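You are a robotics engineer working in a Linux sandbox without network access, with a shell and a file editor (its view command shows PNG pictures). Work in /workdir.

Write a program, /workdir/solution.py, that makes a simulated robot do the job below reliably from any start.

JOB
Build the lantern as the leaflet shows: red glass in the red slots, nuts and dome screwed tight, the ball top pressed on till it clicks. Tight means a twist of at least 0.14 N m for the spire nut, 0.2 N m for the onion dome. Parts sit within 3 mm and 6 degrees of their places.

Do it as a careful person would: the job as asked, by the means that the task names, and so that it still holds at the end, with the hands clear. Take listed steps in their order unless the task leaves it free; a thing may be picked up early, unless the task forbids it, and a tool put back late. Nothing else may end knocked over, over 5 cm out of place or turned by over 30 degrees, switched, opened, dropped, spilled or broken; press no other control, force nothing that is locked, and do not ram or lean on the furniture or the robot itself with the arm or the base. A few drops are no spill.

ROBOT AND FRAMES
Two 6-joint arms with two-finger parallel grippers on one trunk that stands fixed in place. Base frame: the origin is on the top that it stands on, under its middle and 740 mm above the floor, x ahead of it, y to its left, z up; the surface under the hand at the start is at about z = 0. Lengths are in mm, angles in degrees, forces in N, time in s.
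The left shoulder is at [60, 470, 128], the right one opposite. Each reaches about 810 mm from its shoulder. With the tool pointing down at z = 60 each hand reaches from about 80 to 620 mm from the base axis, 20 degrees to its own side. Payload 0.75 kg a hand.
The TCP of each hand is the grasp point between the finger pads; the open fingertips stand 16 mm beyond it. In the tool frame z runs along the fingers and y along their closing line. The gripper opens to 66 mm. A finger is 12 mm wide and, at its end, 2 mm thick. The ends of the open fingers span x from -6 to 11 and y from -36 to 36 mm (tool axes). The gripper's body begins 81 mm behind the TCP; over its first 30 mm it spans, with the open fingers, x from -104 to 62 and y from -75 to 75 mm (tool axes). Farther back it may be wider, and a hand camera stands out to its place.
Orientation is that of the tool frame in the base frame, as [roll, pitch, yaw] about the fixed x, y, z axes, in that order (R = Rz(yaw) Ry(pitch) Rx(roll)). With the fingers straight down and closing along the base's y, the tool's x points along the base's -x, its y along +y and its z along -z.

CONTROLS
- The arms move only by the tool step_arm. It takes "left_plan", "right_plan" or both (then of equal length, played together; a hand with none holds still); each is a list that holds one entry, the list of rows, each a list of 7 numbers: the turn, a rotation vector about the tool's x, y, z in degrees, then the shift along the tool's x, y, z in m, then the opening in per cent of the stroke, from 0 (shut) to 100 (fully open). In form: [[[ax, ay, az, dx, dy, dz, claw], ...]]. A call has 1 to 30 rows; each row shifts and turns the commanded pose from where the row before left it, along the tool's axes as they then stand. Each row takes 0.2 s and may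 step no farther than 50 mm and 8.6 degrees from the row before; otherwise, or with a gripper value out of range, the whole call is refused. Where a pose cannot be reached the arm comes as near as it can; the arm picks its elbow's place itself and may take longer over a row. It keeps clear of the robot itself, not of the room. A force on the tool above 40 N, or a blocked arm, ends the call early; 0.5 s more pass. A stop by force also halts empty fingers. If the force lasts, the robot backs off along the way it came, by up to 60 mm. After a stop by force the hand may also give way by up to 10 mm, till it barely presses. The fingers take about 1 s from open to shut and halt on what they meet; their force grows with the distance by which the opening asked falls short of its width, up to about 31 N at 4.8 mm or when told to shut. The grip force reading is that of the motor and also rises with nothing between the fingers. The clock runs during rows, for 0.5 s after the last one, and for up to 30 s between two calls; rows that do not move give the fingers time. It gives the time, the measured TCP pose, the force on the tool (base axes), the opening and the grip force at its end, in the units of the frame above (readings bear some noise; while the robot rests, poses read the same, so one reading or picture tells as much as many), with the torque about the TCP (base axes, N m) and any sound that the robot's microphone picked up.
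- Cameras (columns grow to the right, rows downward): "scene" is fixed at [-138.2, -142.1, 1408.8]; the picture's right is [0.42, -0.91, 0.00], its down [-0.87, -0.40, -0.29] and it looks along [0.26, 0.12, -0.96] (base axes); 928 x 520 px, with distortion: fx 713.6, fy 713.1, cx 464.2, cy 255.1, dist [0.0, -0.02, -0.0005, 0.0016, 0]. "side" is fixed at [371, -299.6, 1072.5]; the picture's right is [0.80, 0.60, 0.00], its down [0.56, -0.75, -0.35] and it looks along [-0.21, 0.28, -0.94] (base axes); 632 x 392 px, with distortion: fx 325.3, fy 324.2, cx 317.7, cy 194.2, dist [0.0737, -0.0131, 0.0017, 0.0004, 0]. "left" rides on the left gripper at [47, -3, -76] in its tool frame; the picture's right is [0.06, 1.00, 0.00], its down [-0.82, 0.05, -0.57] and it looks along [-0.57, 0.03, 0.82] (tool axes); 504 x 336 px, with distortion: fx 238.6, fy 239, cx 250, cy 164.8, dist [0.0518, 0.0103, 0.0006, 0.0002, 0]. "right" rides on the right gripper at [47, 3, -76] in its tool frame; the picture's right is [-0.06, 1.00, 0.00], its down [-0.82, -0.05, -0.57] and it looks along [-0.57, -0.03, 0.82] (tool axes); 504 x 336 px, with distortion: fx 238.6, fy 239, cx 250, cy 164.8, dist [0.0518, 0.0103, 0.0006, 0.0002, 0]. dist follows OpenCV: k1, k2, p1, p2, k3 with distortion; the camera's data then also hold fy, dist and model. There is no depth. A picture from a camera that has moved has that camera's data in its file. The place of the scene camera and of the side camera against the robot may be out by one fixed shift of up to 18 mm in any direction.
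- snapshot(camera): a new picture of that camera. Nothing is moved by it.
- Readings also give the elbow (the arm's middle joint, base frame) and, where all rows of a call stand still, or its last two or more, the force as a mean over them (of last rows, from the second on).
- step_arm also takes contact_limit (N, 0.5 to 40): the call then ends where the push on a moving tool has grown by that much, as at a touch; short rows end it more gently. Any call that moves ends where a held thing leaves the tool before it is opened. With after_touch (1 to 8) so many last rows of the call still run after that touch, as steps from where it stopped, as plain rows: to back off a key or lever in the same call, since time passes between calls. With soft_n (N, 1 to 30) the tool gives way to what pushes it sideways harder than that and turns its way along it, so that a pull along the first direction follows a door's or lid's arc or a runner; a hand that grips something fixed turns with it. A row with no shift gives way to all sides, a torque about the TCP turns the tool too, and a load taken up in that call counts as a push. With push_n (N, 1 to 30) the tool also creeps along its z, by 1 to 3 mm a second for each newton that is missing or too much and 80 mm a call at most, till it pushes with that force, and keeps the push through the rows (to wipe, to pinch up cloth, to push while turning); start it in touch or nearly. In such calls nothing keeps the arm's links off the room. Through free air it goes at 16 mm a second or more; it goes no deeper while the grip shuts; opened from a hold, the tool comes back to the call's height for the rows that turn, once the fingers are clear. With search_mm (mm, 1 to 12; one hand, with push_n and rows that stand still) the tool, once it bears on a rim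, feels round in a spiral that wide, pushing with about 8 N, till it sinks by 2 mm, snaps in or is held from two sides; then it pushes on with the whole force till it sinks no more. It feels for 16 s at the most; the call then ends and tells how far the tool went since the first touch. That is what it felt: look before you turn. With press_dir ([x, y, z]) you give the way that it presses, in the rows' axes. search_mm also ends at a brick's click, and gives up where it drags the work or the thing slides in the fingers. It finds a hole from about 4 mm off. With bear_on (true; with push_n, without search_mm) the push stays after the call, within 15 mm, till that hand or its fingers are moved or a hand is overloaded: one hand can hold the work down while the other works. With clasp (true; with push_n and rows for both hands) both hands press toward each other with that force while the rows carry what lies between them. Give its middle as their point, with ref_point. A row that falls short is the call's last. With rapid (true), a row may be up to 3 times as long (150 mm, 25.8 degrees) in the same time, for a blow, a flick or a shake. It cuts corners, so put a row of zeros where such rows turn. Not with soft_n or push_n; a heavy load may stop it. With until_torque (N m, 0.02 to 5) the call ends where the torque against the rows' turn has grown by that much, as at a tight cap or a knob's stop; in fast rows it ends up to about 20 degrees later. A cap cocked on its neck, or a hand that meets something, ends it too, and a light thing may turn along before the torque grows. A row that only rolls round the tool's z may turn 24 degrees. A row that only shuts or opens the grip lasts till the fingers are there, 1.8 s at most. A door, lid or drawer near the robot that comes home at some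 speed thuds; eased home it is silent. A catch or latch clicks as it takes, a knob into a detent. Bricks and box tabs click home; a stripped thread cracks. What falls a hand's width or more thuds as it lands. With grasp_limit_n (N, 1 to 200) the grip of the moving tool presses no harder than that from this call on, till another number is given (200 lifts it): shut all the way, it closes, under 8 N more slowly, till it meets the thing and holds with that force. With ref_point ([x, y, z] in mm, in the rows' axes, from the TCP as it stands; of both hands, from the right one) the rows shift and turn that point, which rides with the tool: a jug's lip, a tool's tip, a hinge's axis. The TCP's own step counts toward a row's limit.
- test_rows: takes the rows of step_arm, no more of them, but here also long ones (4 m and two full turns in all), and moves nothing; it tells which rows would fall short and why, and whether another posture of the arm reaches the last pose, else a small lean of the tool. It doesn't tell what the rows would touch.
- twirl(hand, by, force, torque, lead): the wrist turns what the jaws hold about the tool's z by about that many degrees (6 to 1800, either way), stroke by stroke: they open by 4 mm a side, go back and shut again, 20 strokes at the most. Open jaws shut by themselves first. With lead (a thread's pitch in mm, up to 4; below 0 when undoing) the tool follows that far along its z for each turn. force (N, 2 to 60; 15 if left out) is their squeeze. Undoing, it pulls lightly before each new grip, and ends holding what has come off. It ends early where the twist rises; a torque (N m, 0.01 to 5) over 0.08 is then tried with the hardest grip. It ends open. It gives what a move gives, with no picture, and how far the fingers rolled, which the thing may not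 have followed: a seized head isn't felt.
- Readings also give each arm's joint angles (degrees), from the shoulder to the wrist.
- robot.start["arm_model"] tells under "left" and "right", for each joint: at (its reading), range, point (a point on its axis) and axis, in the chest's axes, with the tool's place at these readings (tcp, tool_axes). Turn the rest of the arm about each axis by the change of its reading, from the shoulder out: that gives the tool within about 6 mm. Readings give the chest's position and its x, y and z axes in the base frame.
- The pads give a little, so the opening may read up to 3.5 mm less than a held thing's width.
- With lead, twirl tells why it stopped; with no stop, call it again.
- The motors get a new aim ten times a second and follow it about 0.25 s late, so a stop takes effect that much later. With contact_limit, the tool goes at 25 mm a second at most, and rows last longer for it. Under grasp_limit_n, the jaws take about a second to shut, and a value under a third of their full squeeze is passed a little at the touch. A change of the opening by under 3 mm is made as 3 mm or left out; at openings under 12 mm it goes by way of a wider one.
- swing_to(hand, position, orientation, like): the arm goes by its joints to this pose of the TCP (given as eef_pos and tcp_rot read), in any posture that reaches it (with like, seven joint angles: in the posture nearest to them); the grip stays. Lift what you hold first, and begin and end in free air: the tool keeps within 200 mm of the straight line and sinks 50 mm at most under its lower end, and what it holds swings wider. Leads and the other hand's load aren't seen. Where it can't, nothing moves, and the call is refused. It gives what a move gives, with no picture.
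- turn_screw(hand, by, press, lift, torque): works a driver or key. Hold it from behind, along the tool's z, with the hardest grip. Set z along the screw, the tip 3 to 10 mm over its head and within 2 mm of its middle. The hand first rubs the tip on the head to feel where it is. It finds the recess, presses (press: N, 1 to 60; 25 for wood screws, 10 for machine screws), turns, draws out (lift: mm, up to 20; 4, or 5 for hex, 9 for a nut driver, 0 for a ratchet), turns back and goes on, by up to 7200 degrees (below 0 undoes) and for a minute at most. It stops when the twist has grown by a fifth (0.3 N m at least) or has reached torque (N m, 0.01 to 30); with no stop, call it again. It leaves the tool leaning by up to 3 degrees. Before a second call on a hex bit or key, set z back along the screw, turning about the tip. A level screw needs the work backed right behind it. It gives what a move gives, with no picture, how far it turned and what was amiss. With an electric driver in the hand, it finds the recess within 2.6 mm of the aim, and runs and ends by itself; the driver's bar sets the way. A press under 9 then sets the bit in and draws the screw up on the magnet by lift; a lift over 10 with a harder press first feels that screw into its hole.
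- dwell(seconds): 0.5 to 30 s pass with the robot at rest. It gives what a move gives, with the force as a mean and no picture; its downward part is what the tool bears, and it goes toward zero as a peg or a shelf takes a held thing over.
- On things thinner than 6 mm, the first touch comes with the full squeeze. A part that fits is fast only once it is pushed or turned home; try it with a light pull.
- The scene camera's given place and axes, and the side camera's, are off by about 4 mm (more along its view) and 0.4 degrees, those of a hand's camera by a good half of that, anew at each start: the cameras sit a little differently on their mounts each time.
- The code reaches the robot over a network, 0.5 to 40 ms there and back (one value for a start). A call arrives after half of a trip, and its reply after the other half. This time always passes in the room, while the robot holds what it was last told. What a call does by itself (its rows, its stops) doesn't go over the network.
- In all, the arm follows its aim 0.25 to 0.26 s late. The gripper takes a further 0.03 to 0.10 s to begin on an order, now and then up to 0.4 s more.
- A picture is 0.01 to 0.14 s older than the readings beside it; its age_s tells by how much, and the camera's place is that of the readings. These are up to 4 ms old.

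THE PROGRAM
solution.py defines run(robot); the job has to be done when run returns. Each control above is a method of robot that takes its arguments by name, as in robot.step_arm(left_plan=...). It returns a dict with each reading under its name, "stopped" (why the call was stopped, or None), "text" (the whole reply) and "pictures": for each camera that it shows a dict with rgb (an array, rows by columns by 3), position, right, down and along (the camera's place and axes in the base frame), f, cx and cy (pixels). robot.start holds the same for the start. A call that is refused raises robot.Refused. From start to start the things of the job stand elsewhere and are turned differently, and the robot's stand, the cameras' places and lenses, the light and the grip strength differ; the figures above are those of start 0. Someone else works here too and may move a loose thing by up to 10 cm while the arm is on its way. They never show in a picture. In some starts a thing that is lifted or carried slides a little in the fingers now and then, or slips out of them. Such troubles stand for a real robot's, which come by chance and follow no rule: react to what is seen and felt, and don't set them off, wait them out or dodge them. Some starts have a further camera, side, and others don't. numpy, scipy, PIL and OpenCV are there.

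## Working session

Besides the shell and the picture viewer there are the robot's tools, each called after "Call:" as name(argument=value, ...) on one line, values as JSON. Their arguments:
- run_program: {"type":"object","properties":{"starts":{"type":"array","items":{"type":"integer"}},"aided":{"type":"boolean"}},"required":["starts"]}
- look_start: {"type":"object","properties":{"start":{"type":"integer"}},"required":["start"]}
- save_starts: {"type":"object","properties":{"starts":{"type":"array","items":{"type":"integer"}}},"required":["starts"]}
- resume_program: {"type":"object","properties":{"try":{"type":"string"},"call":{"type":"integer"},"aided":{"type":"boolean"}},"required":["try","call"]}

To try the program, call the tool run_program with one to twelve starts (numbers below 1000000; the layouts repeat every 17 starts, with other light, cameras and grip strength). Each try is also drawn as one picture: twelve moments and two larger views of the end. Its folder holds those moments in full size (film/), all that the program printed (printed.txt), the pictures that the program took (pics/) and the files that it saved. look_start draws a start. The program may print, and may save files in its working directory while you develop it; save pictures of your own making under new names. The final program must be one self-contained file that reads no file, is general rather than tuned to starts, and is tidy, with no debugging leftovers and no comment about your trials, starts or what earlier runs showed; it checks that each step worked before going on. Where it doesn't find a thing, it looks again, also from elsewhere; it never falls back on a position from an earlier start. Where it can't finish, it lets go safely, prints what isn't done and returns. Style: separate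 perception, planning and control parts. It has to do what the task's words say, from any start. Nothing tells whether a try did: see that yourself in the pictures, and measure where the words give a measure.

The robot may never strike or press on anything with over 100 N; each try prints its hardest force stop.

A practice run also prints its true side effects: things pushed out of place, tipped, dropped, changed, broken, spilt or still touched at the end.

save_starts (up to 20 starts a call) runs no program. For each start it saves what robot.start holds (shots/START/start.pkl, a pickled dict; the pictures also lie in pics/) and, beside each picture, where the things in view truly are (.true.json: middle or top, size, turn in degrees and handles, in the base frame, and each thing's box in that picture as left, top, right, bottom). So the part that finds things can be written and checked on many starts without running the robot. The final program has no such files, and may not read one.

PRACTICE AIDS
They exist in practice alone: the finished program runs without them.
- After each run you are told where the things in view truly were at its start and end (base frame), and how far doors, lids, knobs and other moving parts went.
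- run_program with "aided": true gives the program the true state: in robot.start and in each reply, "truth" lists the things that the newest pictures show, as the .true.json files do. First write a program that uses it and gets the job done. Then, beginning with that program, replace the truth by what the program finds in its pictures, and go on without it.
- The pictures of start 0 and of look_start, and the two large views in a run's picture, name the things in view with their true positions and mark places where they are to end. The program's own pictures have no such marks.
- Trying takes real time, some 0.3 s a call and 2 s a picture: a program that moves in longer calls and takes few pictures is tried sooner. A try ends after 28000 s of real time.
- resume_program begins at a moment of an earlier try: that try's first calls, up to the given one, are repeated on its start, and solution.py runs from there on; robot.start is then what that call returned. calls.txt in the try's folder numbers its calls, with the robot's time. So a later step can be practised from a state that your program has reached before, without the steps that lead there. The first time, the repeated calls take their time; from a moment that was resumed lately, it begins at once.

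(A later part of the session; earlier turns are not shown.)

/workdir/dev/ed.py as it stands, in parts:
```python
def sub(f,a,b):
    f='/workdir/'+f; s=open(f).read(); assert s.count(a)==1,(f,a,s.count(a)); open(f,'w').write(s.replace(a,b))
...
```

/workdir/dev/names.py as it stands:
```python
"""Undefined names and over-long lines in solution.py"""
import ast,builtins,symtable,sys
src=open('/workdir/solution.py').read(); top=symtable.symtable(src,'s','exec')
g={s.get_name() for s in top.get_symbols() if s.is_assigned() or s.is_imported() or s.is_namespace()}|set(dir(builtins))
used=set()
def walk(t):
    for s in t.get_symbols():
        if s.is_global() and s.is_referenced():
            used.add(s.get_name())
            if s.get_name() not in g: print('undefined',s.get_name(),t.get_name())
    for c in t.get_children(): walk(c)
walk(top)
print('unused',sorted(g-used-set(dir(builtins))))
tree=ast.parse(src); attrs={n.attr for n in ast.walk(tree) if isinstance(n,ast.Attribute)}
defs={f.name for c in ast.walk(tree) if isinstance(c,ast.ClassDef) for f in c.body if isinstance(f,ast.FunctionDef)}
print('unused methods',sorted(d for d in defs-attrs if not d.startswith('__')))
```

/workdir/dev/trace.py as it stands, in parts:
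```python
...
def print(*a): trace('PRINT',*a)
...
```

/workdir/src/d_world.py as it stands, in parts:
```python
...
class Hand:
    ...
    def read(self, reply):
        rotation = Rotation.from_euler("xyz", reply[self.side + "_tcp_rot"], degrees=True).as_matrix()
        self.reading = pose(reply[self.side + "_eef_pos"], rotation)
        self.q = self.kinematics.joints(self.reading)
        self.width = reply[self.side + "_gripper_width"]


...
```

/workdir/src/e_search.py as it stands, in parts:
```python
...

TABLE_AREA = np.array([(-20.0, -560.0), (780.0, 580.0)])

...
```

```bash
cd /workdir; cat src/h_lookout.py
```

```text
# ======================================================================================
# Skills: looking
# ======================================================================================

SCAN = [(70, 370, 270, 15, 0), (68, 320, 300, -10, 0), (62, 255, 265, -20, 0), (10, 220, 265, -15, 0),
        (12, 330, 300, -8, 0), (12, 370, 270, 20, 0), (42, 380, 270, 10, 0), (62, 330, 260, 12, 150)]
LEAST_MATCH, LEAST_LIKENESS = 0.26, 1.08


class Lookout:
    """Finds things with the hand cameras and keeps the world up to date."""

    def __init__(self, robot):
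        self.world = World(robot.start)
        self.arms = [Arm(robot, self.world, side) for side in ("left", "right")]
        for arm in self.arms:
            arm.resync()

    def park(self, arm):
        if np.abs(arm.hand.q - PARKED).max() > 12:
            arm.travel(arm.kinematics.forward(PARKED), still=0)

    def use(self, arm):
        """Gets the other arm out of this one's way."""
        for other in self.arms:
            if other is not arm:
                self.park(other)
        return arm

    def observe(self, view, thing, *spreads):
        """Fits a thing to a view and tells how well it matches, or 0; where it does, the world is updated.

        The spreads are covariances of moves that it may have made, the likelier ones first.
        """
        best, merit, moved = None, -np.inf, None
        for spread in spreads or [np.zeros((6, 6))]:
            fit = self.world.fit(view, thing, spread)
            if fit and fit.cost < 30 and fit.match - 0.004 * fit.cost > merit + 0.05 + 2 / fit.count:
                best, merit, moved = fit, fit.match - 0.004 * fit.cost, spread
        trace_fit(self.world, view, thing, best, [s is moved for s in spreads])
        if best is None or best.match < LEAST_MATCH:
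            return 0.0
        self.world.loosen(thing, moved)
        self.world.absorb(view, thing, best)
        return best.match

    @staticmethod
    def go(arm, T):
        """Brings an empty hand to a pose; tells whether it got there."""
        try:
            arm.travel(T, FULL_OPENING)
        except Failure as failure:
            print(f"Trouble: {failure}.")
            return False
        return True

    def look_from(self, arm, T):
        """A list with the view from a tool pose, or an empty one where the arm doesn't get there."""
        return [arm.view()] if T is not None and self.go(arm, T) else []

    def scan(self, swing=0.0):
        """Pictures of the whole table from high above."""
        views = []
        for arm in self.arms:
            if self.world.children(arm.hand):
                continue
            self.use(arm)
            foot, inward = arm.kinematics.shoulder * (1, 1, 0), -np.sign(arm.kinematics.shoulder[1])
            for direction, radius, height, tilt, roll in SCAN:
                direction, roll = inward * (direction + swing), inward * (roll + swing)
                views += self.look_from(arm, pose(foot + polar(radius, direction, height)) @ pointing(direction, tilt, roll))
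        return views

    def eyes(self, views):
        return [self.world.pose(view.hand.camera, view)[:3, 3] for view in views]

    def close_views(self, point, distance, slants, without=()):
        """Pictures of a point from several sides."""
        views = []
        nearest = sorted(self.arms, key=lambda a: np.linalg.norm(a.kinematics.shoulder - point) + 80 * self.is_parked(a))
        arm = self.use(next(a for a in nearest if not self.world.children(a.hand)))
        space = Space(self.world, arm.hand, FULL_OPENING)
        for slant in slants:
            options = (viewpoint(space, point, distance * k, slant, self.eyes(views), without) for k in (1, 1.3, 1.7, 2.2))
            views += self.look_from(arm, next((T for T in options if T is not None), None))
        return views

    def post_watcher(self, holder, point, sweep, unlike):
        """Brings the other arm to where it sees a point under the holder from the side; returns it, or None."""
        arm = next(arm for arm in self.arms if arm is not holder)
        space = Space(self.world, arm.hand, FULL_OPENING, sweep=sweep)
        for distance in (175, 215, 270, 340):
            T = viewpoint(space, point, distance, 52, unlike, self.world.children(holder.hand))
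            if T is not None and self.go(arm, T):
                return arm
        return None

    @staticmethod
    def is_parked(arm):
        return np.abs(arm.hand.q - PARKED).max() < 12

    def find_base(self, base, views):
        """Finds the base in single views, as the arms' errors are not known yet."""
        candidates = [(score, view, T) for view in views
                      for score, T in Survey(self.world, [view], TABLE_AREA, 5).candidates(BASE, BASE.shape, 2)]
        rough, fits = np.diag([5, 5, 8, 2, 2, 3]) ** 2, []
        for score, view, T in sorted(candidates, key=lambda c: -c[0])[:12]:
            self.world.put(base, None, T, np.zeros(6))
            fit = locate(view.picture, BASE.shape, self.world.relative(base, view.hand.camera, view), rough,
                         self.world.in_view(view, [base]))
            trace("base candidate", score, T[:2, 3], fit and fit.match, fit and fit.count)
            if fit and fit.match > LEAST_MATCH:
                fits.append((fit.match * min(fit.count, 500) ** 0.3, view, T, fit))
        base.lost = True
        if fits:
            _, view, T, fit = max(fits, key=lambda f: f[0])
            self.world.put(base, None, T, level_spread(T, 25, 5, lean=0.05))
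            self.world.absorb(view, base, fit)
        return not base.lost

    def find_surroundings(self, leaflet, views):
        """Notes the leaflet and the walls, which the arms have to keep clear of."""
        leaflet.lost = True
        score, T = Survey(self.world, views, TABLE_AREA, 5).candidates(LEAFLET, LEAFLET.shape)[0]
        trace("leaflet", score, T[:2, 3], heading(T[:, 0]))
        if score > 0.3:
            self.world.put(leaflet, None, T, np.zeros(6))

    def calibrate(self, arm, base):
        """Learns a hand's errors from pictures of the base at many angles."""
        self.use(arm)
        views, way = [], 1 if arm.hand.q[5] < 0 else -1
        for roll, distance, slant in ((0, 260, 15), (-55, 220, 35), (-110, 230, 10), (-160, 220, 30),
                                      (-30, 200, 45), (50, 230, 5), (110, 210, 40), (160, 230, 15)):
            centre = carry(self.world.pose(base), (0, 0, 45))
            space = Space(self.world, arm.hand, FULL_OPENING)
            T = viewpoint(space, centre, distance, slant, self.eyes(views), [base], way * roll)
            views += [view for view in self.look_from(arm, T) if self.observe(view, base)]
        return views

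    def find_first(self, base, leaflet):
        """Finds the base and calibrates both hands on it; returns the views from above and those of the base."""
        for swing in (0, 8, -8):
            base.lost = True
            views = self.scan(swing)
            if self.find_base(base, views):
                self.find_surroundings(leaflet, views)
                close = [self.calibrate(arm, base) for arm in self.arms[::-1]]
                if min(map(len, close)) >= 4:
                    close = sum(close, [])
                    self.resolve_sixth_turn(base, close[::3])
                    self.find_surroundings(leaflet, views + close)
                    return views, close
        raise DeadEnd("can't make out the base")

    def resolve_sixth_turn(self, thing, views):
        gain = sixth_turn_gain(self.world, views, thing)
        trace("sixth turn gain", thing.kind.name, gain)
        if gain > 0:
            T = self.world.pose(thing) @ turn(2, 60)
            self.world.put(thing, None, T, level_spread(T, 2, 1, lean=0.05))
            for view in views:
                self.observe(view, thing)

    def settle_on(self, thing, T, views):
        """Puts a found thing into the world and fits it to the views that show it best; without a match it stays lost."""
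        big, shape = is_big(thing.kind.shape), self.world.assembly(thing)
        known = thing.rest[:2, 3].any() and self.world.children(thing)
        if known:
            change = heading(T[:, 0]) - heading(thing.rest[:, 0])
            T = T @ turn(2, wrap(change, 60 if thing.kind is BASE else 180) - change)
        self.world.put(thing, None, T, level_spread(T, 4 if big else 2, 2 if big else 10))
        shown = [view for view in views if overlap(self.world, view, shape, T, [thing, *self.world.children(thing)])]
        shown.sort(key=lambda view: np.linalg.norm(self.world.relative(thing, view.hand.camera, view)[:3, 3]))
        seen = [view for view in shown[:4] if self.observe(view, thing)]
        thing.lost = not seen
        if seen and thing.kind.period == 120 and not known:
            self.resolve_sixth_turn(thing, seen)

    def discover_big(self, things, views, area):
        """Finds lost big things, the plainest first, so that no two are taken for one."""
        things = list(things)
        while things:
            survey = Survey(self.world, views, area, 4)
            score, T, thing = max(((*survey.candidates(t.kind, t.kind.shape)[0], t) for t in things), key=lambda c: c[0])
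            trace("big", thing.kind.name, score, T[:2, 3])
            if score > 0.55:
                self.settle_on(thing, T, views)
            things.remove(thing)

    def identify(self, point, things, views):
        """Which of some lost small things the views show near a point, if any; it is put into the world."""
        options, survey = [], Survey(self.world, views, (point[:2] - 85, point[:2] + 85), 1.0)
        for kind in {SOCKET, CANDLE, NUT, DOME, BALL, *(thing.kind for thing in things)}:
            for _, T in survey.candidates(kind, kind.shape, around=point):
                if any((overlap(self.world, view, kind.shape, T) or 0) > 0.5 for view in views):
                    options.append((*likeness(self.world, views, kind, T), kind))
        trace("identify", point, [(k.name, round(s, 2), round(T[2, 2])) for s, T, k in sorted(options, key=lambda o: -o[0])[:3]])
        score, T, kind = max(options, key=lambda option: option[0], default=(0, None, None))
        thing = next((thing for thing in things if thing.kind is kind), None)
        if thing and score > LEAST_LIKENESS:
            self.world.put(thing, None, T, level_spread(T, 1, 4))
            for view in views:
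                self.observe(view, thing)
            return thing
        return None

    def discover_small(self, things, views, area):
        """Looks closely at the patches that may be lost small things; returns those at which none was found."""
        patches, empty = [patch for patch in Survey(self.world, views, area, 2.5).patches() if patch[0] > 0.25], []
        trace("patches", [(round(float(s), 2), *p[:2].round()) for s, p in patches])
        while patches and any(thing.lost for thing in things):
            here = min(self.arms, key=self.is_parked).tool[:3, 3]
            patches.sort(key=lambda patch: np.linalg.norm(patch[1] - here) / 2000 - min(patch[0], 0.6))
            score, point = patches.pop(0)
            close = self.close_views(point, 165, (20, 42))
            if not close or not self.identify(point, [thing for thing in things if thing.lost], close):
                empty.append(point)
        return empty

    def discover(self, things, views, area=TABLE_AREA):
        area = within_walls(self.world, area)
        self.discover_big([thing for thing in things if thing.lost and is_big(thing.kind.shape)], views, area)
        small = [thing for thing in things if thing.lost and not is_big(thing.kind.shape)]
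        return self.discover_small(small, views, area) if small else []

    def search_near(self, things, point):
        """Looks for lost things round a point."""
        views = self.close_views(point * (1, 1, 0), 300, (10, 25, 25))
        self.discover(things, views, (point[:2] - 300, point[:2] + 300))

    def find(self, things, places=()):
        """Finds lost things: round the places where they were last seen, else anywhere on the table."""
        places = list(places)
        for swing in (8, -8, 0):
            for point in places[:3]:
                if any(thing.lost for thing in things):
                    self.search_near(things, point)
            if not any(thing.lost for thing in things):
                return
            places = self.discover(things, self.scan(swing))
        missing = [thing.kind.name for thing in things if thing.lost]
        if missing:
            raise DeadEnd("can't find: " + ", ".join(missing))

    def confirm(self, thing):
        """Whether new pictures from nearby show a thing where it is believed to be."""
        views = self.close_views(carry(self.world.pose(thing), thing.kind.shape.centre), 150 + thing.kind.shape.radius,
                                 (20, 35), [thing, *self.world.children(thing)])
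        return np.mean([self.observe(view, thing, level_spread(self.world.pose(thing), 1, 1)) for view in views] or 0) > 0.45

    def find_again(self, thing):
        self.find([thing], [self.world.lose(thing)])
```

```bash
cd /workdir; cat src/i_handling.py src/j_fastening.py
```

```text
# ======================================================================================
# Skills: handling
# ======================================================================================

class Missing(Failure):
    """A thing is not where it was believed to be."""

    def __init__(self, thing, where):
        super().__init__(f"the {thing.kind.name} is not {where}")
        self.thing = thing


class Handler:
    """Takes parts and fits them, checking each stage."""

    def __init__(self, lookout):
        self.lookout, self.world = lookout, lookout.world
        self.watcher, self.watched_from = None, []

    def arm_of(self, hand):
        return next(arm for arm in self.lookout.arms if arm.hand is hand)

    def observe_host(self, view, host, without=()):
        """Measures the rack or the lantern that a part stands on or is to go on."""
        for root in [thing for thing in lineage(host) if thing.parent is None]:
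            T = self.world.pose(root)
            tops = [t for t in self.world.present(without) if t.kind in (ROOF, DOME) and root in lineage(t)]
            matches = [self.lookout.observe(view, root, level_spread(T, 0.2, 0.1, 0, 0), level_spread(T, 3, 3, 0, 0))]
            matches += [self.lookout.observe(view, top, level_spread(np.eye(4), 0.1, 0.05, 0, 0)) for top in tops]
            if root.kind is BASE and max(matches) < 0.4 and any(self.world.shows(view, t) for t in [root, *tops]):
                raise Missing(root, "where it was")

    def observe_loose(self, view, part):
        """Measures a part that is about to be taken."""
        self.observe_host(view, part.parent)
        T = self.world.pose(part)
        spreads = [level_spread(T, 0.7, 1.0, 0.1, 0.3)] + ([] if part.parent else [level_spread(T, 5, 12, 0.1, 0.3)])
        if not self.lookout.observe(view, part, *spreads):
            raise Missing(part, "where it was")

    @staticmethod
    def grip_spread(part, sigmas):
        """The covariance of a held part that may shift and turn about the grip, with sigmas in the tool's axes.

        The pads leave a flat part less freedom than a round one, and the roof can turn between them.
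        """
        freedom = {PANEL: (1, 1, 1, 0.3, 0.6, 1), ROOF: (1, 1, 1, 1, 1, 6)}.get(part.kind, 1)
        about = adjoint(pose((0, 0, part.kind.grip_height), part.rest[:3, :3].T))
        return about @ np.diag(np.square(np.multiply(sigmas, freedom))) @ about.T

    def attach(self, part, hand):
        """Notes a part as held: the fingers have centred it and lined it up."""
        T = self.world.relative(part, hand)
        grip_point = carry(T, (0, 0, part.kind.grip_height))
        z = unit(T[:3, 2] * (1, 0, 1))
        y = np.array([0, np.sign(T[1, 1]), 0]) if part.kind is PANEL else unit(np.cross(z, T[:3, 0]))
        T = pose(grip_point * (1, 0, 1), np.array([np.cross(y, z), y, z]).T) @ pose((0, 0, -part.kind.grip_height))
        self.world.put(part, hand, T, np.zeros(6))
        self.world.loosen(part, self.grip_spread(part, (0.7, 0.3, 0.7, 0.5, 1.0, 0.3)))

    @staticmethod
    def holds(arm, part):
        return arm.opening == 0 and max(part.kind.width - 4, 0.3) < arm.hand.width < part.kind.width + 2

    def check_width(self, arm, part):
        if not self.holds(arm, part):
            raise Missing(part, f"in the {arm.side} hand")

    def take(self, arm, part, move):
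        kind, way = part.kind, part.place.way(self.world) if part.place else [-35 * DOWN]
        pad = carry(inverse(move.grip), (0, 0, kind.grip_height))
        arm.sounds = ""
        arm.travel(lifted(self.world.pose(part) @ move.grip, HOVER), kind.opening)
        self.observe_loose(arm.view(), part)
        arm.settle(self.world.pose(part) @ move.grip, pad, (18, 8))
        self.observe_loose(arm.view(), part)
        arm.settle(self.world.pose(part) @ move.grip, pad, (4, 0.5), (1.0, 1.2, 2.0))
        width = arm.grip(0)
        trace("gripped", kind.name, width, arm.reply[arm.side + "_grip_force"])
        self.check_width(arm, part)
        self.attach(part, arm.hand)
        arm.shift(way)
        trace("lifted", arm.hand.width, self.world.pose(part)[:3, 3])
        self.check_width(arm, part)

    def check_held(self, arm, part, host):
        """Measures how a part sits in the fingers, and the host that it is to go on."""
        self.check_width(arm, part)
        slides = [self.grip_spread(part, (0.4, 0.05, 0.7, 0.1, 1.2, 0.08)), self.grip_spread(part, (2.5, 0.1, 4, 0.3, 6, 0.4))]
        if self.watcher:
            view, afresh = self.watcher.view(), self.grip_spread(part, (0.4, 0.4, 0.4, 0.8, 0.8, 0))
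            self.observe_host(view, host)
            if self.lookout.observe(view, part, *[slide + afresh for slide in slides]):
                slides = []
        view = arm.view()
        self.observe_host(view, host)
        seen = self.lookout.observe(view, part, *slides)
        trace("held", seen, arm.hand.width, self.world.x[part.index], "spread", self.world.spread(part, host))

    def watch(self, arm, part, place):
        """Has the other arm watch a part's entry, from a new side and across the way that the part can swing."""
        point, swing = carry(place.pose(self.world), (0, 0, place.entry + 8)), unit(np.cross(arm.tool[:3, 1], DOWN))
        unlike = [point + swing - DOWN, point - swing - DOWN, *self.watched_from]
        self.watcher = self.lookout.post_watcher(arm, point, place.entry + 25, unlike)
        if self.watcher:
            self.watched_from.append(self.world.pose(self.watcher.hand.camera)[:3, 3])
        trace("watcher", self.watcher and self.watched_from[-1] - point, swing)

    def tool_for(self, arm, part, move, shift=(0, 0, 0)):
        """The tool pose that puts a held part on its seat, and the part's foot in the tool frame."""
        held = self.world.relative(part, arm.hand)
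        return pose(shift) @ self.world.pose(move.place.host) @ move.seat @ inverse(held), held[:3, 3]

    def height_over(self, part, move):
        return (self.world.pose(part) - self.world.pose(move.place.host) @ move.seat)[2, 3]

    def align(self, arm, part, move, shift=(0, 0, 0)):
        """Holds a part just over the height where it starts to enter its place."""
        entry = move.place.entry
        arm.settle(*self.tool_for(arm, part, move, shift), [entry + 12])
        self.check_held(arm, part, move.place.host)
        arm.settle(*self.tool_for(arm, part, move, shift), (entry + 8.5, entry + 5.5, entry + 3),
                   (0.6, 2.5, 0.4 if part.kind is ROOF else 1.5))

    def sink(self, arm, part, move, height, shift=(0, 0, 0), speed=20.0):
        """Commands a held part down to a height over its seat and tells which it has reached."""
        T, foot = self.tool_for(arm, part, move, shift)
        arm.lower(lifted(T, height), foot, speed)
        self.check_width(arm, part)
        trace("sink", height, "reached", self.height_over(part, move), arm.error(lifted(T, height), foot), arm.reply[arm.side + "_force"])
        return self.height_over(part, move)

    def bring(self, arm, part, move):
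        """Carries a held part to its place and stops over it."""
        way = move.place.way(self.world)
        arm.travel(self.tool_for(arm, part, move, way[-1])[0], still=0)
        if len(way) > 1:
            arm.settle(*self.tool_for(arm, part, move, way[1]), (8, 4))
            self.check_held(arm, part, move.place.host)
            arm.settle(*self.tool_for(arm, part, move, way[1]), [2])

    def enter(self, arm, part, move, shift):
        """Lowers a held part onto its place; tells whether it went in rather than coming down on a rim."""
        entry, stop = move.place.entry, move.place.stop
        self.align(arm, part, move, shift)
        inside = max(entry - 4, 0.55 * entry + 0.45 * stop)
        height = self.sink(arm, part, move, entry - 6, shift)
        if inside < height < (entry - 1.5 if part.kind.is_long else np.inf):
            height = self.sink(arm, part, move, entry - 10, shift)
        return height < inside

    def slide_home(self, arm, part, move):
        """Lowers a guided part to its stop, rocking it where it binds; tells whether it got there.

        Long parts fit loosely and settle the last bit by their weight.
        """
        stop, slack = move.place.stop, 0.4 * min(move.place.entry, 40) if part.kind.is_long else 1.5
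        heights = np.arange(move.place.entry - 26, 4, -18)
        for radius in (1.5, 3.0):
            heights = heights[heights < self.height_over(part, move)]
            T, _ = self.tool_for(arm, part, move)
            if not len(heights) or arm.settle(T, np.zeros(3), heights):
                self.sink(arm, part, move, stop - (2 if part.kind.is_long else 4))
            if self.height_over(part, move) < stop + slack:
                return True
            middle = arm.command
            arm.play([pose(polar(radius, 60 * k)) @ middle for k in range(7)] + [middle])
            trace("rocked", radius, self.height_over(part, move))
        self.check_held(arm, part, move.place.host)
        return self.height_over(part, move) < stop + slack + 1

    def insert(self, arm, part, move):
        """Puts a held part into its place and keeps hold of it; where it doesn't go in, it is lifted and aimed anew."""
        place, self.watcher, self.watched_from = move.place, None, []
        self.bring(arm, part, move)
        if place.host is None:
            self.align(arm, part, move)
            self.sink(arm, part, move, -2)
            return
        foot_unseen = abs(self.world.relative(part, arm.hand)[0, 3]) > 36
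        for k, radius in enumerate((0, 0, 1.2, 1.2, 0, 1.8, 1.8, 2.4, 2.4)):
            if k % 3 == 1 or (k == 0 and foot_unseen):
                self.watch(arm, part, place)
            across = (-1) ** k * place.pose(self.world)[:3, 1] if part.kind is PANEL else polar(1, 137.5 * k)
            if self.enter(arm, part, move, radius * across) and self.slide_home(arm, part, move):
                self.lookout.use(arm)
                return
            arm.rise(place.entry + 14 - self.height_over(part, move))
        raise Failure(f"the {part.kind.name} doesn't go into its place")

    def note_placed(self, part, move):
        place, rest = move.place, move.place.rest
        if is_upright(rest):
            rest = planar(*rest[:2, 3], heading(move.seat[:, 0]), rest[2, 3] + place.stop)
        self.world.put(part, place.host, rest, (1, 1, 1.5, 0.7, 0.7, 0.5) if place.host else level_spread(rest, 2.5, 3))
        part.place = place

    def let_go(self, arm, part):
        arm.release(part.kind)
        arm.rise(HOVER)

    def check_placed(self, arm, part):
        view = arm.view()
        self.observe_host(view, part.parent, [part])
        seen = self.lookout.observe(view, part)
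        trace("placed", part.kind.name, seen, self.world.x[part.index])
        if not seen:
            raise Missing(part, "where it was put")

# ======================================================================================
# Skills: fastening
# ======================================================================================

STROKE = 165.0


class Thread:
    """How a part is screwed on.

    stride: the turn between two checks of the twist near the seat. step: the turn between them when tightening.
    tight: the twist reading, in N m, that counts as tight, with a margin. plenty: the one at which tightening ends.
    aside: how far off the tool's axis the part is taken for tightening, as it creeps along the pads.
    """

    def __init__(self, stride, step, tight, plenty, aside):
        self.stride, self.step, self.tight, self.plenty, self.aside = stride, step, tight, plenty, aside


THREADS = {NUT: Thread(46, 8, 0.165, 0.24, 2.8), DOME: Thread(18, 4, 0.27, 0.33, 2.0)}


class Fastener:
    """Screws and presses parts home that sit at the start of their threads or pegs."""

    def __init__(self, handler):
        self.handler, self.lookout, self.world = handler, handler.lookout, handler.world

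    def measure(self, arm, part):
        """The height of a part over its seat."""
        view = arm.view()
        self.handler.observe_host(view, part.parent, [part])
        if not self.lookout.observe(view, part, np.diag([0.1, 0.1, 1.0, 0.1, 0.1, 0]) ** 2):
            raise Missing(part, "on the lantern")
        return (self.world.pose(part) - part.place.pose(self.world))[2, 3]

    def over(self, arm, part):
        """The upright tool pose that grips a part with the wrist turned as it is."""
        x, y, z = self.world.pose(part)[:3, 3]
        return planar(x, y, heading(-arm.tool[:, 0]), z) @ grip_pose(part.kind, 0, 0)

    def regrip(self, arm, part, roll, aside=0.3):
        """Lets go, turns the wrist back and takes the part anew, with its axis this far off the tool's."""
        arm.release(part.kind)
        arm.roll(roll)
        height = self.measure(arm, part)
        arm.settle(self.over(arm, part) @ pose((-aside, 0, 0)), np.array([0, 0, 10.0]), [0.5], (1.0, 2.0, 3.0))
        arm.grip(0)
        self.handler.check_width(arm, part)
        trace("regrip", height, self.world.relative(part, arm.hand)[:3, 3])
        return height

    def run_down(self, arm, stride):
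        """One stroke; tells whether it ended at a rising twist."""
        twists = []
        for angle in np.arange(STROKE, arm.hand.q[5] + 5, -stride)[::-1]:
            arm.roll(angle)
            twists.append(arm.twist)
            if arm.twist > 0.12:
                break
        trace("run", np.array(twists), arm.hand.width)
        return max(twists, default=0) > 0.12

    def tighten(self, arm, thread):
        """Turns on in small steps, till the twist is plenty or the pads slip; tells the twist that was reached."""
        twists, axis = [], pose((thread.aside, 0, 0))
        arm.relax()
        arm.play(arm.led([arm.goal]))
        while len(twists) * thread.step < 64 and sum(twist > thread.plenty for twist in twists) < 2:
            arm.play([arm.command @ axis @ turn(2, thread.step) @ inverse(axis)])
            twists.append(arm.twist)
        trace("tighten", np.array(twists), arm.hand.width)
        return np.mean(sorted(twists)[-3:])

    def screw(self, arm, part):
        thread, tries = THREADS[part.kind], 0
        self.run_down(arm, thread.stride)
        for _ in range(16):
            height = self.regrip(arm, part, -STROKE)
            if self.run_down(arm, 165 if part.kind is NUT and height > 1.5 else thread.stride):
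                self.regrip(arm, part, -30.0, thread.aside)
                if self.tighten(arm, thread) > thread.tight:
                    return
                tries += 1
                if tries == 4:
                    break
        raise Failure(f"the {part.kind.name} doesn't get tight")

    @staticmethod
    def push_till_click(arm, forces):
        for force in [*forces, None]:
            if "snap" in arm.sounds or "click" in arm.sounds:
                return True
            if force:
                arm.push(force)
                trace("push", force, arm.sounds, arm.hand.width)
        return False

    def press(self, arm, part):
        """Presses the ball till it clicks: held at first, then with the fingertips on its top."""
        if self.push_till_click(arm, (13, 16)):
            return
        self.handler.let_go(arm, part)
        self.measure(arm, part)
        arm.grip(12.5)
        arm.settle(self.over(arm, part), np.array([0, 0, FINGERTIP]), (28, 22, 17.5), (0.8, 2.0, 3.0))
        clicked = self.push_till_click(arm, (16, 20, 25))
        arm.rise(10)
        if not clicked:
            raise Failure(f"the {part.kind.name} doesn't click")

    def fasten(self, arm, part, move):
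        if not self.handler.holds(arm, part):
            arm.travel(lifted(self.world.pose(part) @ move.grip, HOVER), part.kind.opening)
            self.regrip(arm, part, arm.hand.q[5])
        (self.press if part.kind is BALL else self.screw)(arm, part)
        self.handler.let_go(arm, part)
```

```bash
cd /workdir; cat src/z_job.py; cat dev/trace.py dev/state.py dev/t28.py dev/build.py
```

```text
# ======================================================================================
# The job
# ======================================================================================

class Job:
    """The steps of the leaflet, and what to do when one of them goes wrong."""

    TRIES = 12

    def __init__(self, robot):
        self.lookout = Lookout(robot)
        self.world = self.lookout.world
        self.handler = Handler(self.lookout)
        self.fastener = Fastener(self.handler)
        self.base, self.leaflet = self.world.add(BASE), self.world.add(LEAFLET)
        self.racks = [self.world.add(COLUMN_RACK), self.world.add(PANEL_RACK)]
        for rack, kind, yaw, entry, sigmas in zip(self.racks, (COLUMN, PANEL), (0, 60), (PEG, 10),
                                                  ((1, 1, 0.2, 0.5, 0.5, 0), (1, 0.5, 0.3, 2.5, 0.3, 1))):
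            for k in range(6):
                part = self.world.add(kind)
                self.world.put(part, rack, rack_place(k, yaw), sigmas)
                part.place = Place(rack, part.rest, entry)
        for kind in (ROOF, SOCKET, CANDLE, DOME, BALL, NUT, NUT, NUT):
            self.world.add(kind)
        self.red_slots, self.red_panels = [], []

    def parts(self, kind):
        return [thing for thing in self.world.things if thing.kind is kind]

    def survey(self):
        """Calibrates the hands on the base, finds everything and tells the colours."""
        lookout, world = self.lookout, self.world
        views, close = lookout.find_first(self.base, self.leaflet)
        world.far_wall, world.right_wall = table_edges(world, views)
        self.red_slots = red_slots(world, close, self.base)
        loose = [thing for thing in world.things if thing.lost and thing is not self.leaflet]
        lookout.find(loose, lookout.discover(loose, views + close))
        self.red_panels = red_panels(world, views + close, self.parts(PANEL))
        trace_survey(self)

    def steps(self):
        """The leaflet's steps: like parts, and the places that they go to."""
        base, (roof,), (dome,) = self.base, self.parts(ROOF), self.parts(DOME)
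        rods = [Place(base, rod_place(k, PLATE_TOP), (SHORT_ROD if k % 2 else LONG_ROD) - PLATE_TOP) for k in range(6)]
        slots = [Place(base, slot_place(k), SLOT_TOP - PLATE_TOP, polar(12, 60 * k + 30)) for k in range(6)]
        return [
            (self.parts(SOCKET), [Place(base, planar(0, 0, 0, PLATE_TOP), 6)]),
            (self.parts(CANDLE), [Place(base, planar(0, 0, 0, PLATE_TOP + 11), 17)]),
            (self.parts(COLUMN), rods),
            (self.red_panels, [slots[k] for k in self.red_slots]),
            ([p for p in self.parts(PANEL) if p not in self.red_panels], [slots[k] for k in range(6) if k not in self.red_slots]),
            ([roof], [Place(base, planar(0, 0, 0, COLUMN_TOP), LONG_ROD - COLUMN_TOP)]),
            (self.parts(NUT), [Place(base, rod_place(k, ROOF_TOP), LONG_ROD - ROOF_TOP, stop=5.2) for k in (0, 2, 4)]),
            ([dome], [Place(roof, planar(0, 0, 0, DOME_SEAT), NECK_TOP - DOME_SEAT, stop=2.3)]),
            (self.parts(BALL), [Place(dome, planar(0, 0, 0, SHOULDER), SPIKE_TOP - SHOULDER, stop=1.3)]),
        ]

    def build(self):
        steps = self.steps()
        for (parts, places), following in zip(steps, steps[1:] + [None]):
            if parts[0].kind is ROOF:
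                self.stand_up(*following)
            self.fit_all(parts, places)

    def stand_up(self, nuts, places):
        """Stands the nuts up while there is still room round the lantern; those that can't be reached yet have to wait."""
        for nut in nuts:
            try:
                self.work_on(nut, places[0], [], lambda: not nut.lost and is_upright(self.world.pose(nut)))
            except NoRoute as failure:
                print(failure)

    def fit_all(self, parts, places):
        """Fits like parts to like places, first those that are far from the nearer arm; the others serve as stations."""
        def distance(T, hand):
            return np.linalg.norm(T[:3, 3] - hand.kinematics.shoulder)

        near, far = sorted(self.world.hands.values(), key=lambda hand: sum(distance(self.world.pose(p), hand) for p in parts))
        free = [place for place in places if not any(part.fitted and part.place.same_as(place) for part in parts)]
        free.sort(key=lambda place: -distance(place.pose(self.world), near))
        while free:
            loose = sorted((part for part in parts if not part.fitted), key=lambda part: distance(self.world.pose(part), far))
            for goal, part in itertools.product(free, loose):
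                try:
                    self.work_on(part, goal, [place for place in free if place is not goal], lambda: part.fitted)
                except NoRoute as failure:
                    print(failure)
                    if part.place not in free:
                        continue
                    part.fitted = True
                free.remove(part.place)
                trace_done(self, part)
                break
            else:
                raise DeadEnd(f"no {parts[0].kind.name} can be brought to its place")

    def plan(self, part, goal, others):
        taken = [thing.place for thing in self.world.things]
        racked = part.kind in (COLUMN, PANEL) and is_upright(self.world.pose(part))
        stations = [place for place in others if place not in taken] if racked else free_spots(self.world, part, goal)
        move = plan_route(self.world, part, goal, stations)
        if move.hand is None:
            raise NoRoute(f"no arm can bring this {part.kind.name} to that place")
        trace("move", part.kind.name, move.hand.side, move.cost, "tilt", -np.arcsin(move.grip[2, 0]) / RAD, "direct", move.place is goal, (self.world.pose(move.place.host) @ move.seat)[:3, 3])
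        return move

    def work_on(self, part, goal, others, done):
        """Moves a part on towards its goal till done() holds, recovering from what goes wrong."""
        move, source, trouble = None, part.place, None
        for _ in range(self.TRIES):
            try:
                if trouble:
                    self.recover(self.handler.arm_of(move.hand), part, trouble, [move.place, source])
                trouble = None
                if done():
                    return
                if part.parent not in self.world.hands.values() and part.place is not goal:
                    move, source = self.plan(part, goal, others), part.place
                self.carry_out(part, move, goal)
            except Failure as failure:
                print(f"Trouble: {failure}.")
                trace_trouble(self, part, failure)
                trouble = failure
        raise DeadEnd(f"the {part.kind.name} can't be fitted")

    def carry_out(self, part, move, goal):
        """Does what is left to do of a move."""
        handler = self.handler
        arm = self.lookout.use(handler.arm_of(move.hand))
        if part.place is not move.place:
            if part.parent is not arm.hand:
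                handler.take(arm, part, move)
            handler.insert(arm, part, move)
            handler.note_placed(part, move)
            if not move.place.stop:
                handler.let_go(arm, part)
                handler.check_placed(arm, part)
        if move.place.stop:
            self.fastener.fasten(arm, part, move)
        part.fitted = move.place is goal

    def recover(self, arm, part, failure, places):
        """Draws the hand back and finds out where things are; a part may have stayed on or fallen onto one of the places."""
        held = part.parent is arm.hand and self.handler.holds(arm, part)
        missing = failure.thing if isinstance(failure, Missing) else None
        if part.parent is arm.hand and not held:
            missing = part
        foot = self.world.pose(part)[:3, 3]
        near = [place for place in places if place and place.host and np.linalg.norm((place.pose(self.world)[:3, 3] - foot)[:2]) < 25]
        if not held and arm.opening < part.kind.width:
            arm.release(part.kind)
        arm.rise(max([HOVER] + [place.pose(self.world)[2, 3] + place.entry + 25 - foot[2] for place in near if held]))
        if missing is part:
            self.find_part(part, near)
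        elif missing and not self.lookout.confirm(missing):
            self.lookout.find_again(missing)
        self.lookout.find([thing for thing in self.world.things if thing.lost and thing is not self.leaflet])

    def find_part(self, part, places):
        """Looks for a part on some places, and then on the table."""
        last = self.world.pose(part)
        for place in places:
            self.world.put(part, place.host, lifted(place.rest, place.stop / 2), (1, 1, 2, 1, 1, 0.5))
            part.place = place
            root = next(thing for thing in lineage(part) if thing.parent is None)
            if root is not self.base and not self.lookout.confirm(root):
                self.lookout.find_again(root)
            if self.lookout.confirm(part):
                return
        self.world.put(part, None, last, np.zeros(6))
        self.lookout.find_again(part)

    def clear_hands(self):
        """Sets down whatever is still held, and parks the arms."""
        for arm in self.lookout.arms:
            for part in self.world.children(arm.hand):
                spot = free_spots(self.world, part, Place(None, self.world.pose(part)), 1)[0]
                move = Move(0, arm.hand, None, spot, spot.rest @ turn(2, heading(self.world.pose(part)[:, 0])))
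                try:
                    self.handler.insert(self.lookout.use(arm), part, move)
                except Failure as failure:
                    print(f"Trouble: {failure}.")
                self.handler.note_placed(part, move)
            if arm.opening == 0:
                arm.grip(min(arm.hand.width + RELEASE, FULL_OPENING))
                arm.rise(HOVER)
        for arm in self.lookout.arms:
            self.lookout.park(arm)

    def undone(self):
        return [thing.kind.name for thing in self.world.things if thing.kind.width and not thing.fitted]


def run(robot):
    job = Job(robot)
    for stage in ((job.survey, job.build), (job.clear_hands,)):
        try:
            for step in stage:
                step()
        except (Failure, DeadEnd, robot.Refused) as failure:
            print(f"Stopped: {failure}.")
    print("Not fitted: " + ", ".join(job.undone()) if job.undone() else "The lantern is built.")


# ---- development tracing ----
import pickle, time as _time
np.set_printoptions(linewidth=220,suppress=True,precision=2)
_T={'t':0,'n':0,'pic':0,'robot':None,'log':[],'views':[]}
def _fmt(a):
    if isinstance(a,(float,np.floating)): return f'{a:.2f}'
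    return str(a).replace('np.float64','').replace('np.float32','')
cv2.setNumThreads(1)
_F=open('trace.txt','w'); _print=print
def trace(*a): _print(f"[{_T['n']} {_T['t']:.0f}s]",*map(_fmt,a),file=_F,flush=True)
def print(*a): trace('PRINT',*a)
def _draw(world,view,items,name):
    pic=view.picture; s=2
    im=cv2.resize(cv2.LUT(np.ascontiguousarray(pic.rgb[...,::-1]),(255*(np.arange(256)/255)**.8).astype(np.uint8)),None,fx=s,fy=s)
    for sh,T,others,col in items:
        for p in Outline(pic,sh,T,others).pixels: cv2.circle(im,tuple(((p+.5)*s*16-8).astype(int)),10,col,-1,cv2.LINE_AA,4)
    cv2.imwrite(name,im,[cv2.IMWRITE_JPEG_QUALITY,85])
def trace_fit(world,view,thing,fit,which=()):
    E=world.relative(thing,view.hand.camera,view); n=getattr(view,'n',0)
    if fit is None: trace('fit',n,thing.kind.name,None)
    else: trace('fit',n,thing.kind.name,'match',fit.match,'n',fit.count,'cost',fit.cost,'d',to_twist(inverse(E)@fit.T),*(['LOOSE'] if which and not which[0] else []))
    o=world.in_view(view,[thing])
    _draw(world,view,[(thing.kind.shape,E,o,(255,0,255))]+([(thing.kind.shape,fit.T,o,(0,255,0))] if fit else []),f"f{n:04d}_{thing.kind.name.replace(' ','_')}.jpg")
def _truth(kind,p):
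    key={'socket':'socket','candle':'short candle','column':'lantern column','panel':' panel','roof':'roof','nut':'nut','dome':'onion','ball':'ball','base':'lantern base','column rack':'column board','panel rack':'panel rack','leaflet':'leaflet'}[kind.name]
    ts=[t for t in _T.get('truth',[]) if key in t['name']]
    if not ts: return ''
    t=min(ts,key=lambda t:np.linalg.norm(np.array(t['centre'])-p)); return f"TRUE {t['name']} {t['centre']} yaw {t['yaw']} tilt {t['tilt']} z {t['foot_top_z']}"
def trace_survey(job):
    W=job.world
    for t in W.things:
        if t.parent is None: p=carry(W.pose(t),t.kind.shape.centre); trace('FOUND',t.kind.name,t.lost,p,heading(W.pose(t)[:,0]),W.pose(t)[2,2])
    for h in W.hands.values(): trace(h.side,W.x[h.index],W.x[h.camera.index])
    trace('walls',W.far_wall,W.right_wall,'reds',job.red_slots,[W.things.index(p) for p in job.red_panels]); save_state(job.lookout,'found')
def trace_done(job,part):
    W=job.world; p=carry(W.pose(part),part.kind.shape.centre); n=sum(t.fitted for t in W.things)
    trace('DONE',n,part.kind.name,p,_truth(part.kind,p)); save_state(job.lookout,f'done{n}')
def trace_trouble(job,part,failure):
    W=job.world; p=carry(W.pose(part),part.kind.shape.centre)
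    import traceback; trace('TROUBLE',failure,p,[f.name for f in traceback.extract_tb(failure.__traceback__)][2:],_truth(part.kind,p)); save_state(job.lookout,f"trouble{_T['n']}")
_jinit=Job.__init__
def _jinit2(self,robot): _jinit(self,robot); _T['job']=self
Job.__init__=_jinit2
_init=Lookout.__init__
def _init2(self,robot): _init(self,robot); _T['L']=self
Lookout.__init__=_init2
_travel=Arm.travel
def _travel2(self,T,*a,**k):
    try: return _travel(self,T,*a,**k)
    except Failure as e:
        save_state(_T['L'],f"noway{_T['n']}",T=T,side=self.side); raise
Arm.travel=_travel2
_view=Arm.view
def _view2(self):
    v=_view(self); v.n=_T['n']; _T['views'].append((v.n,self.side,[(v.joints[h],v.widths[h]) for h in self.world.hands.values()])); return v
Arm.view=_view2
class _Spy:
    def __init__(s,r): s._r=r; s.start=r.start; s.Refused=r.Refused
    def __getattr__(s,name):
        f=getattr(s._r,name)
        def g(**k):
            o=f(**k); _T['n']+=1; _T['t']=o.get('t',_T['t']); _T['last']=o
            if name!='snapshot': _T['log'].append((_T['n'],name,k,{a:b for a,b in o.items() if a not in('pictures','truth')}))
            if 'truth' in o: _T['truth']=o['truth']
            odd=[l for l in o['text'].split('\n') if l.split(':')[0] not in _KEYS and 'mean force' not in l and 'joints allow' not in l and 'stops so far' not in l] if name!='snapshot' else []
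            if odd: trace('REPLY',name,' | '.join(odd))
            return o
        return g
_KEYS={'t','chest position','chest axes'}|{h+'_'+k for h in('left','right') for k in('eef_pos','tcp_rot','force','wrist_torque','gripper_width','grip_force','joint angles','elbow')}
_run=run
def run(robot):
    t0=_time.time()
    try: _run(_Spy(robot))
    except Exception:
        import traceback; print(''.join(traceback.format_exc().splitlines(True)[-12:]))
    finally:
        if 'L' in _T: save_state(_T['L'],'end')
        pickle.dump(_T['log'],open('log.pkl','wb')); pickle.dump(_T['views'],open('views.pkl','wb')); import resource; trace('real',_time.time()-t0,'cpu',_time.process_time(),'MB',resource.getrusage(0).ru_maxrss//1024)
        L=open('trace.txt').read().split('\n'); _print('troubles',sum('TROUBLE' in l for l in L),'|',L[-4][:100],'|',L[-2])


def save_state(L,name,**extra):
    W=L.world; nodes=[None]+list(W.hands.values())+W.things
    d=dict(x=W.x,P=W.P,things=[(t.kind.name,nodes.index(t.parent),t.rest,t.lost) for t in W.things],places=[t.place and (t.place.rest,t.place.entry,t.place.aside,t.place.stop) for t in W.things],walls=(W.far_wall,W.right_wall),
           qs=[(h.q,h.width) for h in W.hands.values()],cams=[h.camera.rest for h in W.hands.values()],kin=[h.kinematics.__dict__ for h in W.hands.values()],arms=[(a.command,a.opening,a.trim) for a in L.arms],extra=extra,n=_T['n'],fitted=[t.fitted for t in W.things])
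    if 'job' in _T: d['reds']=(_T['job'].red_slots,[W.things.index(p) for p in _T['job'].red_panels])
    pickle.dump(d,open(f'state_{name}.pkl','wb')); trace('CHECKPOINT',name,'call',_T['n'])
def load_state(robot,path):
    d=pickle.load(open(path,'rb')); s=int(path.split('start')[1].split('/')[0].split('_')[0])
    L=Lookout.__new__(Lookout); W=L.world=World(pickle.load(open(f'/workdir/shots/{s%17}/start.pkl','rb')))
    kinds={k.name:k for k in globals().values() if isinstance(k,Kind)}
    for t in d['things']: W.add(kinds[t[0]])
    nodes=[None]+list(W.hands.values())+W.things
    for t,(_,p,r,l) in zip(W.things,d['things']): t.parent,t.rest,t.lost=nodes[p],r,l
    for t,p in zip(W.things,d.get('places',[])): t.place=p and Place(t.parent,*p)
    for t,f in zip(W.things,d.get('fitted',[])): t.fitted=f
    W.x,W.P=d['x'],d['P']; W.far_wall,W.right_wall=d['walls']
    for h,c,k in zip(W.hands.values(),d['cams'],d['kin']):
        h.camera.rest=c; h.kinematics.__dict__.update(k)
        if robot and 'left_eef_pos' in robot.start: h.read(robot.start)
    if not robot:
        for h,(q,w) in zip(W.hands.values(),d.get('qs',[])): h.q,h.width=q,w
    if not robot: robot=type('R',(),{'start':{'left_eef_pos':0}})
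    L.arms=[Arm(robot,W,s) for s in('left','right')]
    for a,(c,o,t) in zip(L.arms,d['arms']): a.command,a.opening,a.trim=c,o,t
    if robot and 'left_eef_pos' not in robot.start: L.arms[0].note(robot.dwell(seconds=0.5))
    for a in L.arms: a.relax()
    _T['n']=d['n']; _T['L']=L
    return L,d['extra']
def load_job(robot,path):
    L,ex=load_state(robot,path); d=pickle.load(open(path,'rb')); W=L.world
    J=Job.__new__(Job); J.lookout,J.world=L,W; J.handler=Handler(L); J.fastener=Fastener(J.handler); J.base,J.leaflet=W.things[:2]; J.racks=W.things[2:4]
    J.red_slots,J.red_panels=d['reds'][0],[W.things[i] for i in d['reds'][1]]; _T['job']=J
    return J
import sys,re; sys.path.insert(0,'/workdir/dev')
exec(open('/workdir/dev/lib.py').read()); exec(open('/workdir/src/z_job.py').read())
def upgrade(path):
    d=pickle.load(open(path,'rb')); idx=np.r_[0:9,15:30,36:len(d['x'])+12]; x=np.zeros(len(d['x'])+12); x[idx]=d['x']; P=np.zeros((len(x),)*2); P[np.ix_(idx,idx)]=d['P']; d['x'],d['P']=x,P
    out='/tmp/up/'+path.split('runs/')[1]; os.makedirs(os.path.dirname(out),exist_ok=True); pickle.dump(d,open(out,'wb')); return out
if __name__=='__main__':
  for s in (19,20,21,24):
    run=f'018_start{s}'
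    L,_=load_state(None,upgrade(f'/workdir/runs/{run}/state_{"found" if s!=20 else "end"}.pkl')); W=L.world
    V=load_views(W,run,range(0,64)); vs=list(V.values())
    for t in W.things[2:]:
        if t.parent is None: t.lost=True; t.rest=np.eye(4)
    t0=time.time(); area=within_walls(W,TABLE_AREA)
    L.discover_big([t for t in W.things if t.lost and is_big(t.kind.shape)],vs,area); print(time.time()-t0)
    print([(round(float(s),2),*p[:2].round().tolist()) for s,p in Survey(W,vs,area,2.5).patches()],time.time()-t0)
  import resource; print(resource.getrusage(0).ru_maxrss//1024)
import glob,sys
files=sorted(glob.glob('/workdir/src/[a-y]_*.py'))+[sys.argv[1] if len(sys.argv)>1 else '/workdir/src/z_job.py']
for extra in sys.argv[2:]: files.append(extra)
open('/workdir/solution.py','w').write('\n'.join(open(f).read().rstrip('\n')+'\n' for f in files))
```

```bash
cd /workdir; python3 - <<'E'
import json,glob,collections
import numpy as np
R=collections.defaultdict(list)
for s in range(17):
    seen={}
    for f in glob.glob(f'shots/{s}/pics/*.true.json'):
        d=json.load(open(f))
        L=d if isinstance(d,list) else d.get('things',d)
        for t in L:
            seen[t['name']]=t['centre']
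    for k,v in seen.items():
        R[''.join(c for c in k if not c.isdigit())].append(v)
for k,v in R.items():
    v=np.array(v); print(k,len(v),v.min(0),v.max(0))
E
grep -h "FOUND" runs/018*/printed.txt | awk '{print $4,$5,$6,$7,$8,$9,$10}' | sort | head -80; ls runs | tail -20
```

```text
lantern base 17 [209. -98.  63.] [316.  38.  63.]
candle socket 17 [  59. -415.   14.] [558.  47.  14.]
short candle 17 [ 136. -370.   29.] [517.  50.  29.]
lantern column 17 [98. 67. 60.] [307. 209.  60.]
pierced brass panel 17 [291. 197.  59.] [450. 349.  59.]
red glass panel 17 [250.  47.  59.] [456. 199.  59.]
lantern roof 17 [ 150. -448.   14.] [ 376. -191.   14.]
ball False [ 145.98 -108.57 10.79] 0.16
ball False [ 289.58 -162.96 10.8 ]
ball False [ 530.52 -252. 10.96] -0.00
base False [262.93 -17.97 63.18] 86.85 1.00
base False [266.53 -10.39 63.35] 74.52 1.00
base False [290.94 -32.69 63.02] 89.37 1.00
candle False [ 469.38 -371.57 23.63] -1.44
candle False [138.98 43.14 23.54] -3.32 1.00
candle False [751.76 384.2 10.81] -89.84 -0.00
column rack False [207.09 334.6 16. ]
column rack False [268.09 243.17 15.71] 92.23
column rack False [269.22 242.59 15.61] 100.31
dome False [ 315.42 -201.61 27.75] 0.32
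dome False [ 429.11 -398.88 28.06] 0.27
dome False [ 649.55 -384.9 28.6 ]
leaflet False [565. 0. 135.] -2.00 1.00
leaflet False [595. 30. 135.] -4.00 1.00
leaflet False [615. -35. 135.] 0.00 1.00
nut False [ 384.98 -175.24 9.02] 15.10
nut False [ 394.73 -138.9 13.55] 0.01
nut False [ 411.06 -142.13 9.18] -162.62
nut False [ 432.76 -307.87 9.27] -30.02
nut False [ 440.89 -122.21 9.36] -0.37
nut False [421.93 -39.51 8.99] -173.45 -0.00
nut False [436.44 -16.99 9.16] -122.60 -0.00
nut False [445.39 146.76 9.62] 75.00 0.00
nut False [473.25 -56.76 9.17] -61.35 0.00
panel rack False [374.66 243.64 11.69] 90.69
panel rack False [391.12 303.38 11.1 ]
panel rack False [455.67 190.31 11.68] 90.64
roof False [ 146.81 -307.93 13.97] 71.78
roof False [ 279.24 -296.34 14.73] -4.17
roof False [ 297.57 -294.72 14.22] 90.61
socket False [ 393.53 -279.49 13.55] -0.09
socket False [394.52 -92.95 14.21] 0.14 1.00
socket False [450.57 -4.93 14.07] -1.20 1.00
010_start5
011_start5
012_start5
013_start5
014_start5
015_start5
016_start5
017_start5
018_start17
018_start18
018_start19
018_start20
018_start21
018_start22
018_start23
018_start24
018_start25
018_start26
018_start27
018_start28
```

```bash
cd /workdir; export OMP_NUM_THREADS=1 OPENBLAS_NUM_THREADS=1; cat dev/ed.py; python3 - <<'E'
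exec(open('dev/ed.py').read())
sub('src/e_search.py','(780.0, 580.0)','(780.0, 550.0)')
E
python3 dev/t28.py 2>&1 | tail -20
```

```text
def sub(f,a,b):
    f='/workdir/'+f; s=open(f).read(); assert s.count(a)==1,(f,a,s.count(a)); open(f,'w').write(s.replace(a,b))
def between(f,a,b,new):
    f='/workdir/'+f; s=open(f).read(); assert s.count(a)==1,(f,a,s.count(a)); i=s.index(a); j=s.index(b,i+1) if b else len(s); open(f,'w').write(s[:i]+new+s[j:])
[(0.98, 430.0, -399.0), (0.34, 152.0, -381.0), (0.9, 162.0, -349.0), (0.96, 384.0, -176.0), (0.96, 146.0, -109.0), (0.94, 395.0, -92.0), (0.96, 437.0, -18.0), (0.96, 447.0, 145.0), (0.68, 708.0, 236.0)] 9.38025712966919
big column rack 0.9932644 [292. 228.]
big roof 0.9616095 [ 276. -344.]
sixth turn gain roof 0.4688217853968537
big panel rack 0.80134803 [408. 248.]
7.759081602096558
[(0.94, 499.0, -276.0), (0.86, 135.0, -197.0), (0.97, 317.0, -199.0), (0.95, 455.0, -91.0), (0.95, 450.0, -27.0), (0.95, 405.0, 50.0), (0.95, 495.0, 129.0), (0.14, -19.0, 346.0), (0.59, 174.0, 518.0), (0.18, 169.0, 546.0)] 9.263795614242554
big roof 0.9798202 [ 280. -296.]
sixth turn gain roof -0.6549798042536582
big column rack 0.9761634 [268. 244.]
big panel rack 0.8197599 [460. 188.]
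7.73845100402832
[(0.97, 655.0, -387.0), (0.94, 471.0, -373.0), (0.95, 436.0, -310.0), (0.62, 714.0, -248.0), (0.95, 290.0, -164.0), (0.97, 411.0, -143.0), (0.96, 414.0, -58.0), (0.94, 474.0, -55.0), (0.36, 723.0, 168.0), (0.28, 170.0, 516.0)] 9.2490975856781
big roof 0.87328285 [ 148. -308.]
sixth turn gain roof 0.3986544502805952
big column rack 0.87264496 [208. 336.]
big panel rack 0.8590532 [392. 304.]
7.193724155426025
[(0.97, 394.0, -278.0), (0.95, 527.0, -253.0), (0.98, 316.0, -202.0), (0.58, 656.0, -214.0), (0.95, 394.0, -142.0), (0.95, 445.0, -121.0), (0.98, 421.0, -41.0), (0.95, 139.0, 43.0)] 8.573918581008911
246
```

```bash
cd /workdir; python3 - <<'E'
exec(open('dev/ed.py').read())
sub('src/h_lookout.py','min(patch[0], 0.6)','min(patch[0], 0.8)')
E
python3 dev/build.py src/z_job.py dev/state.py dev/trace.py; python3 dev/names.py
```

```text
unused ['finger_solids', 'load_job']
unused methods []
```

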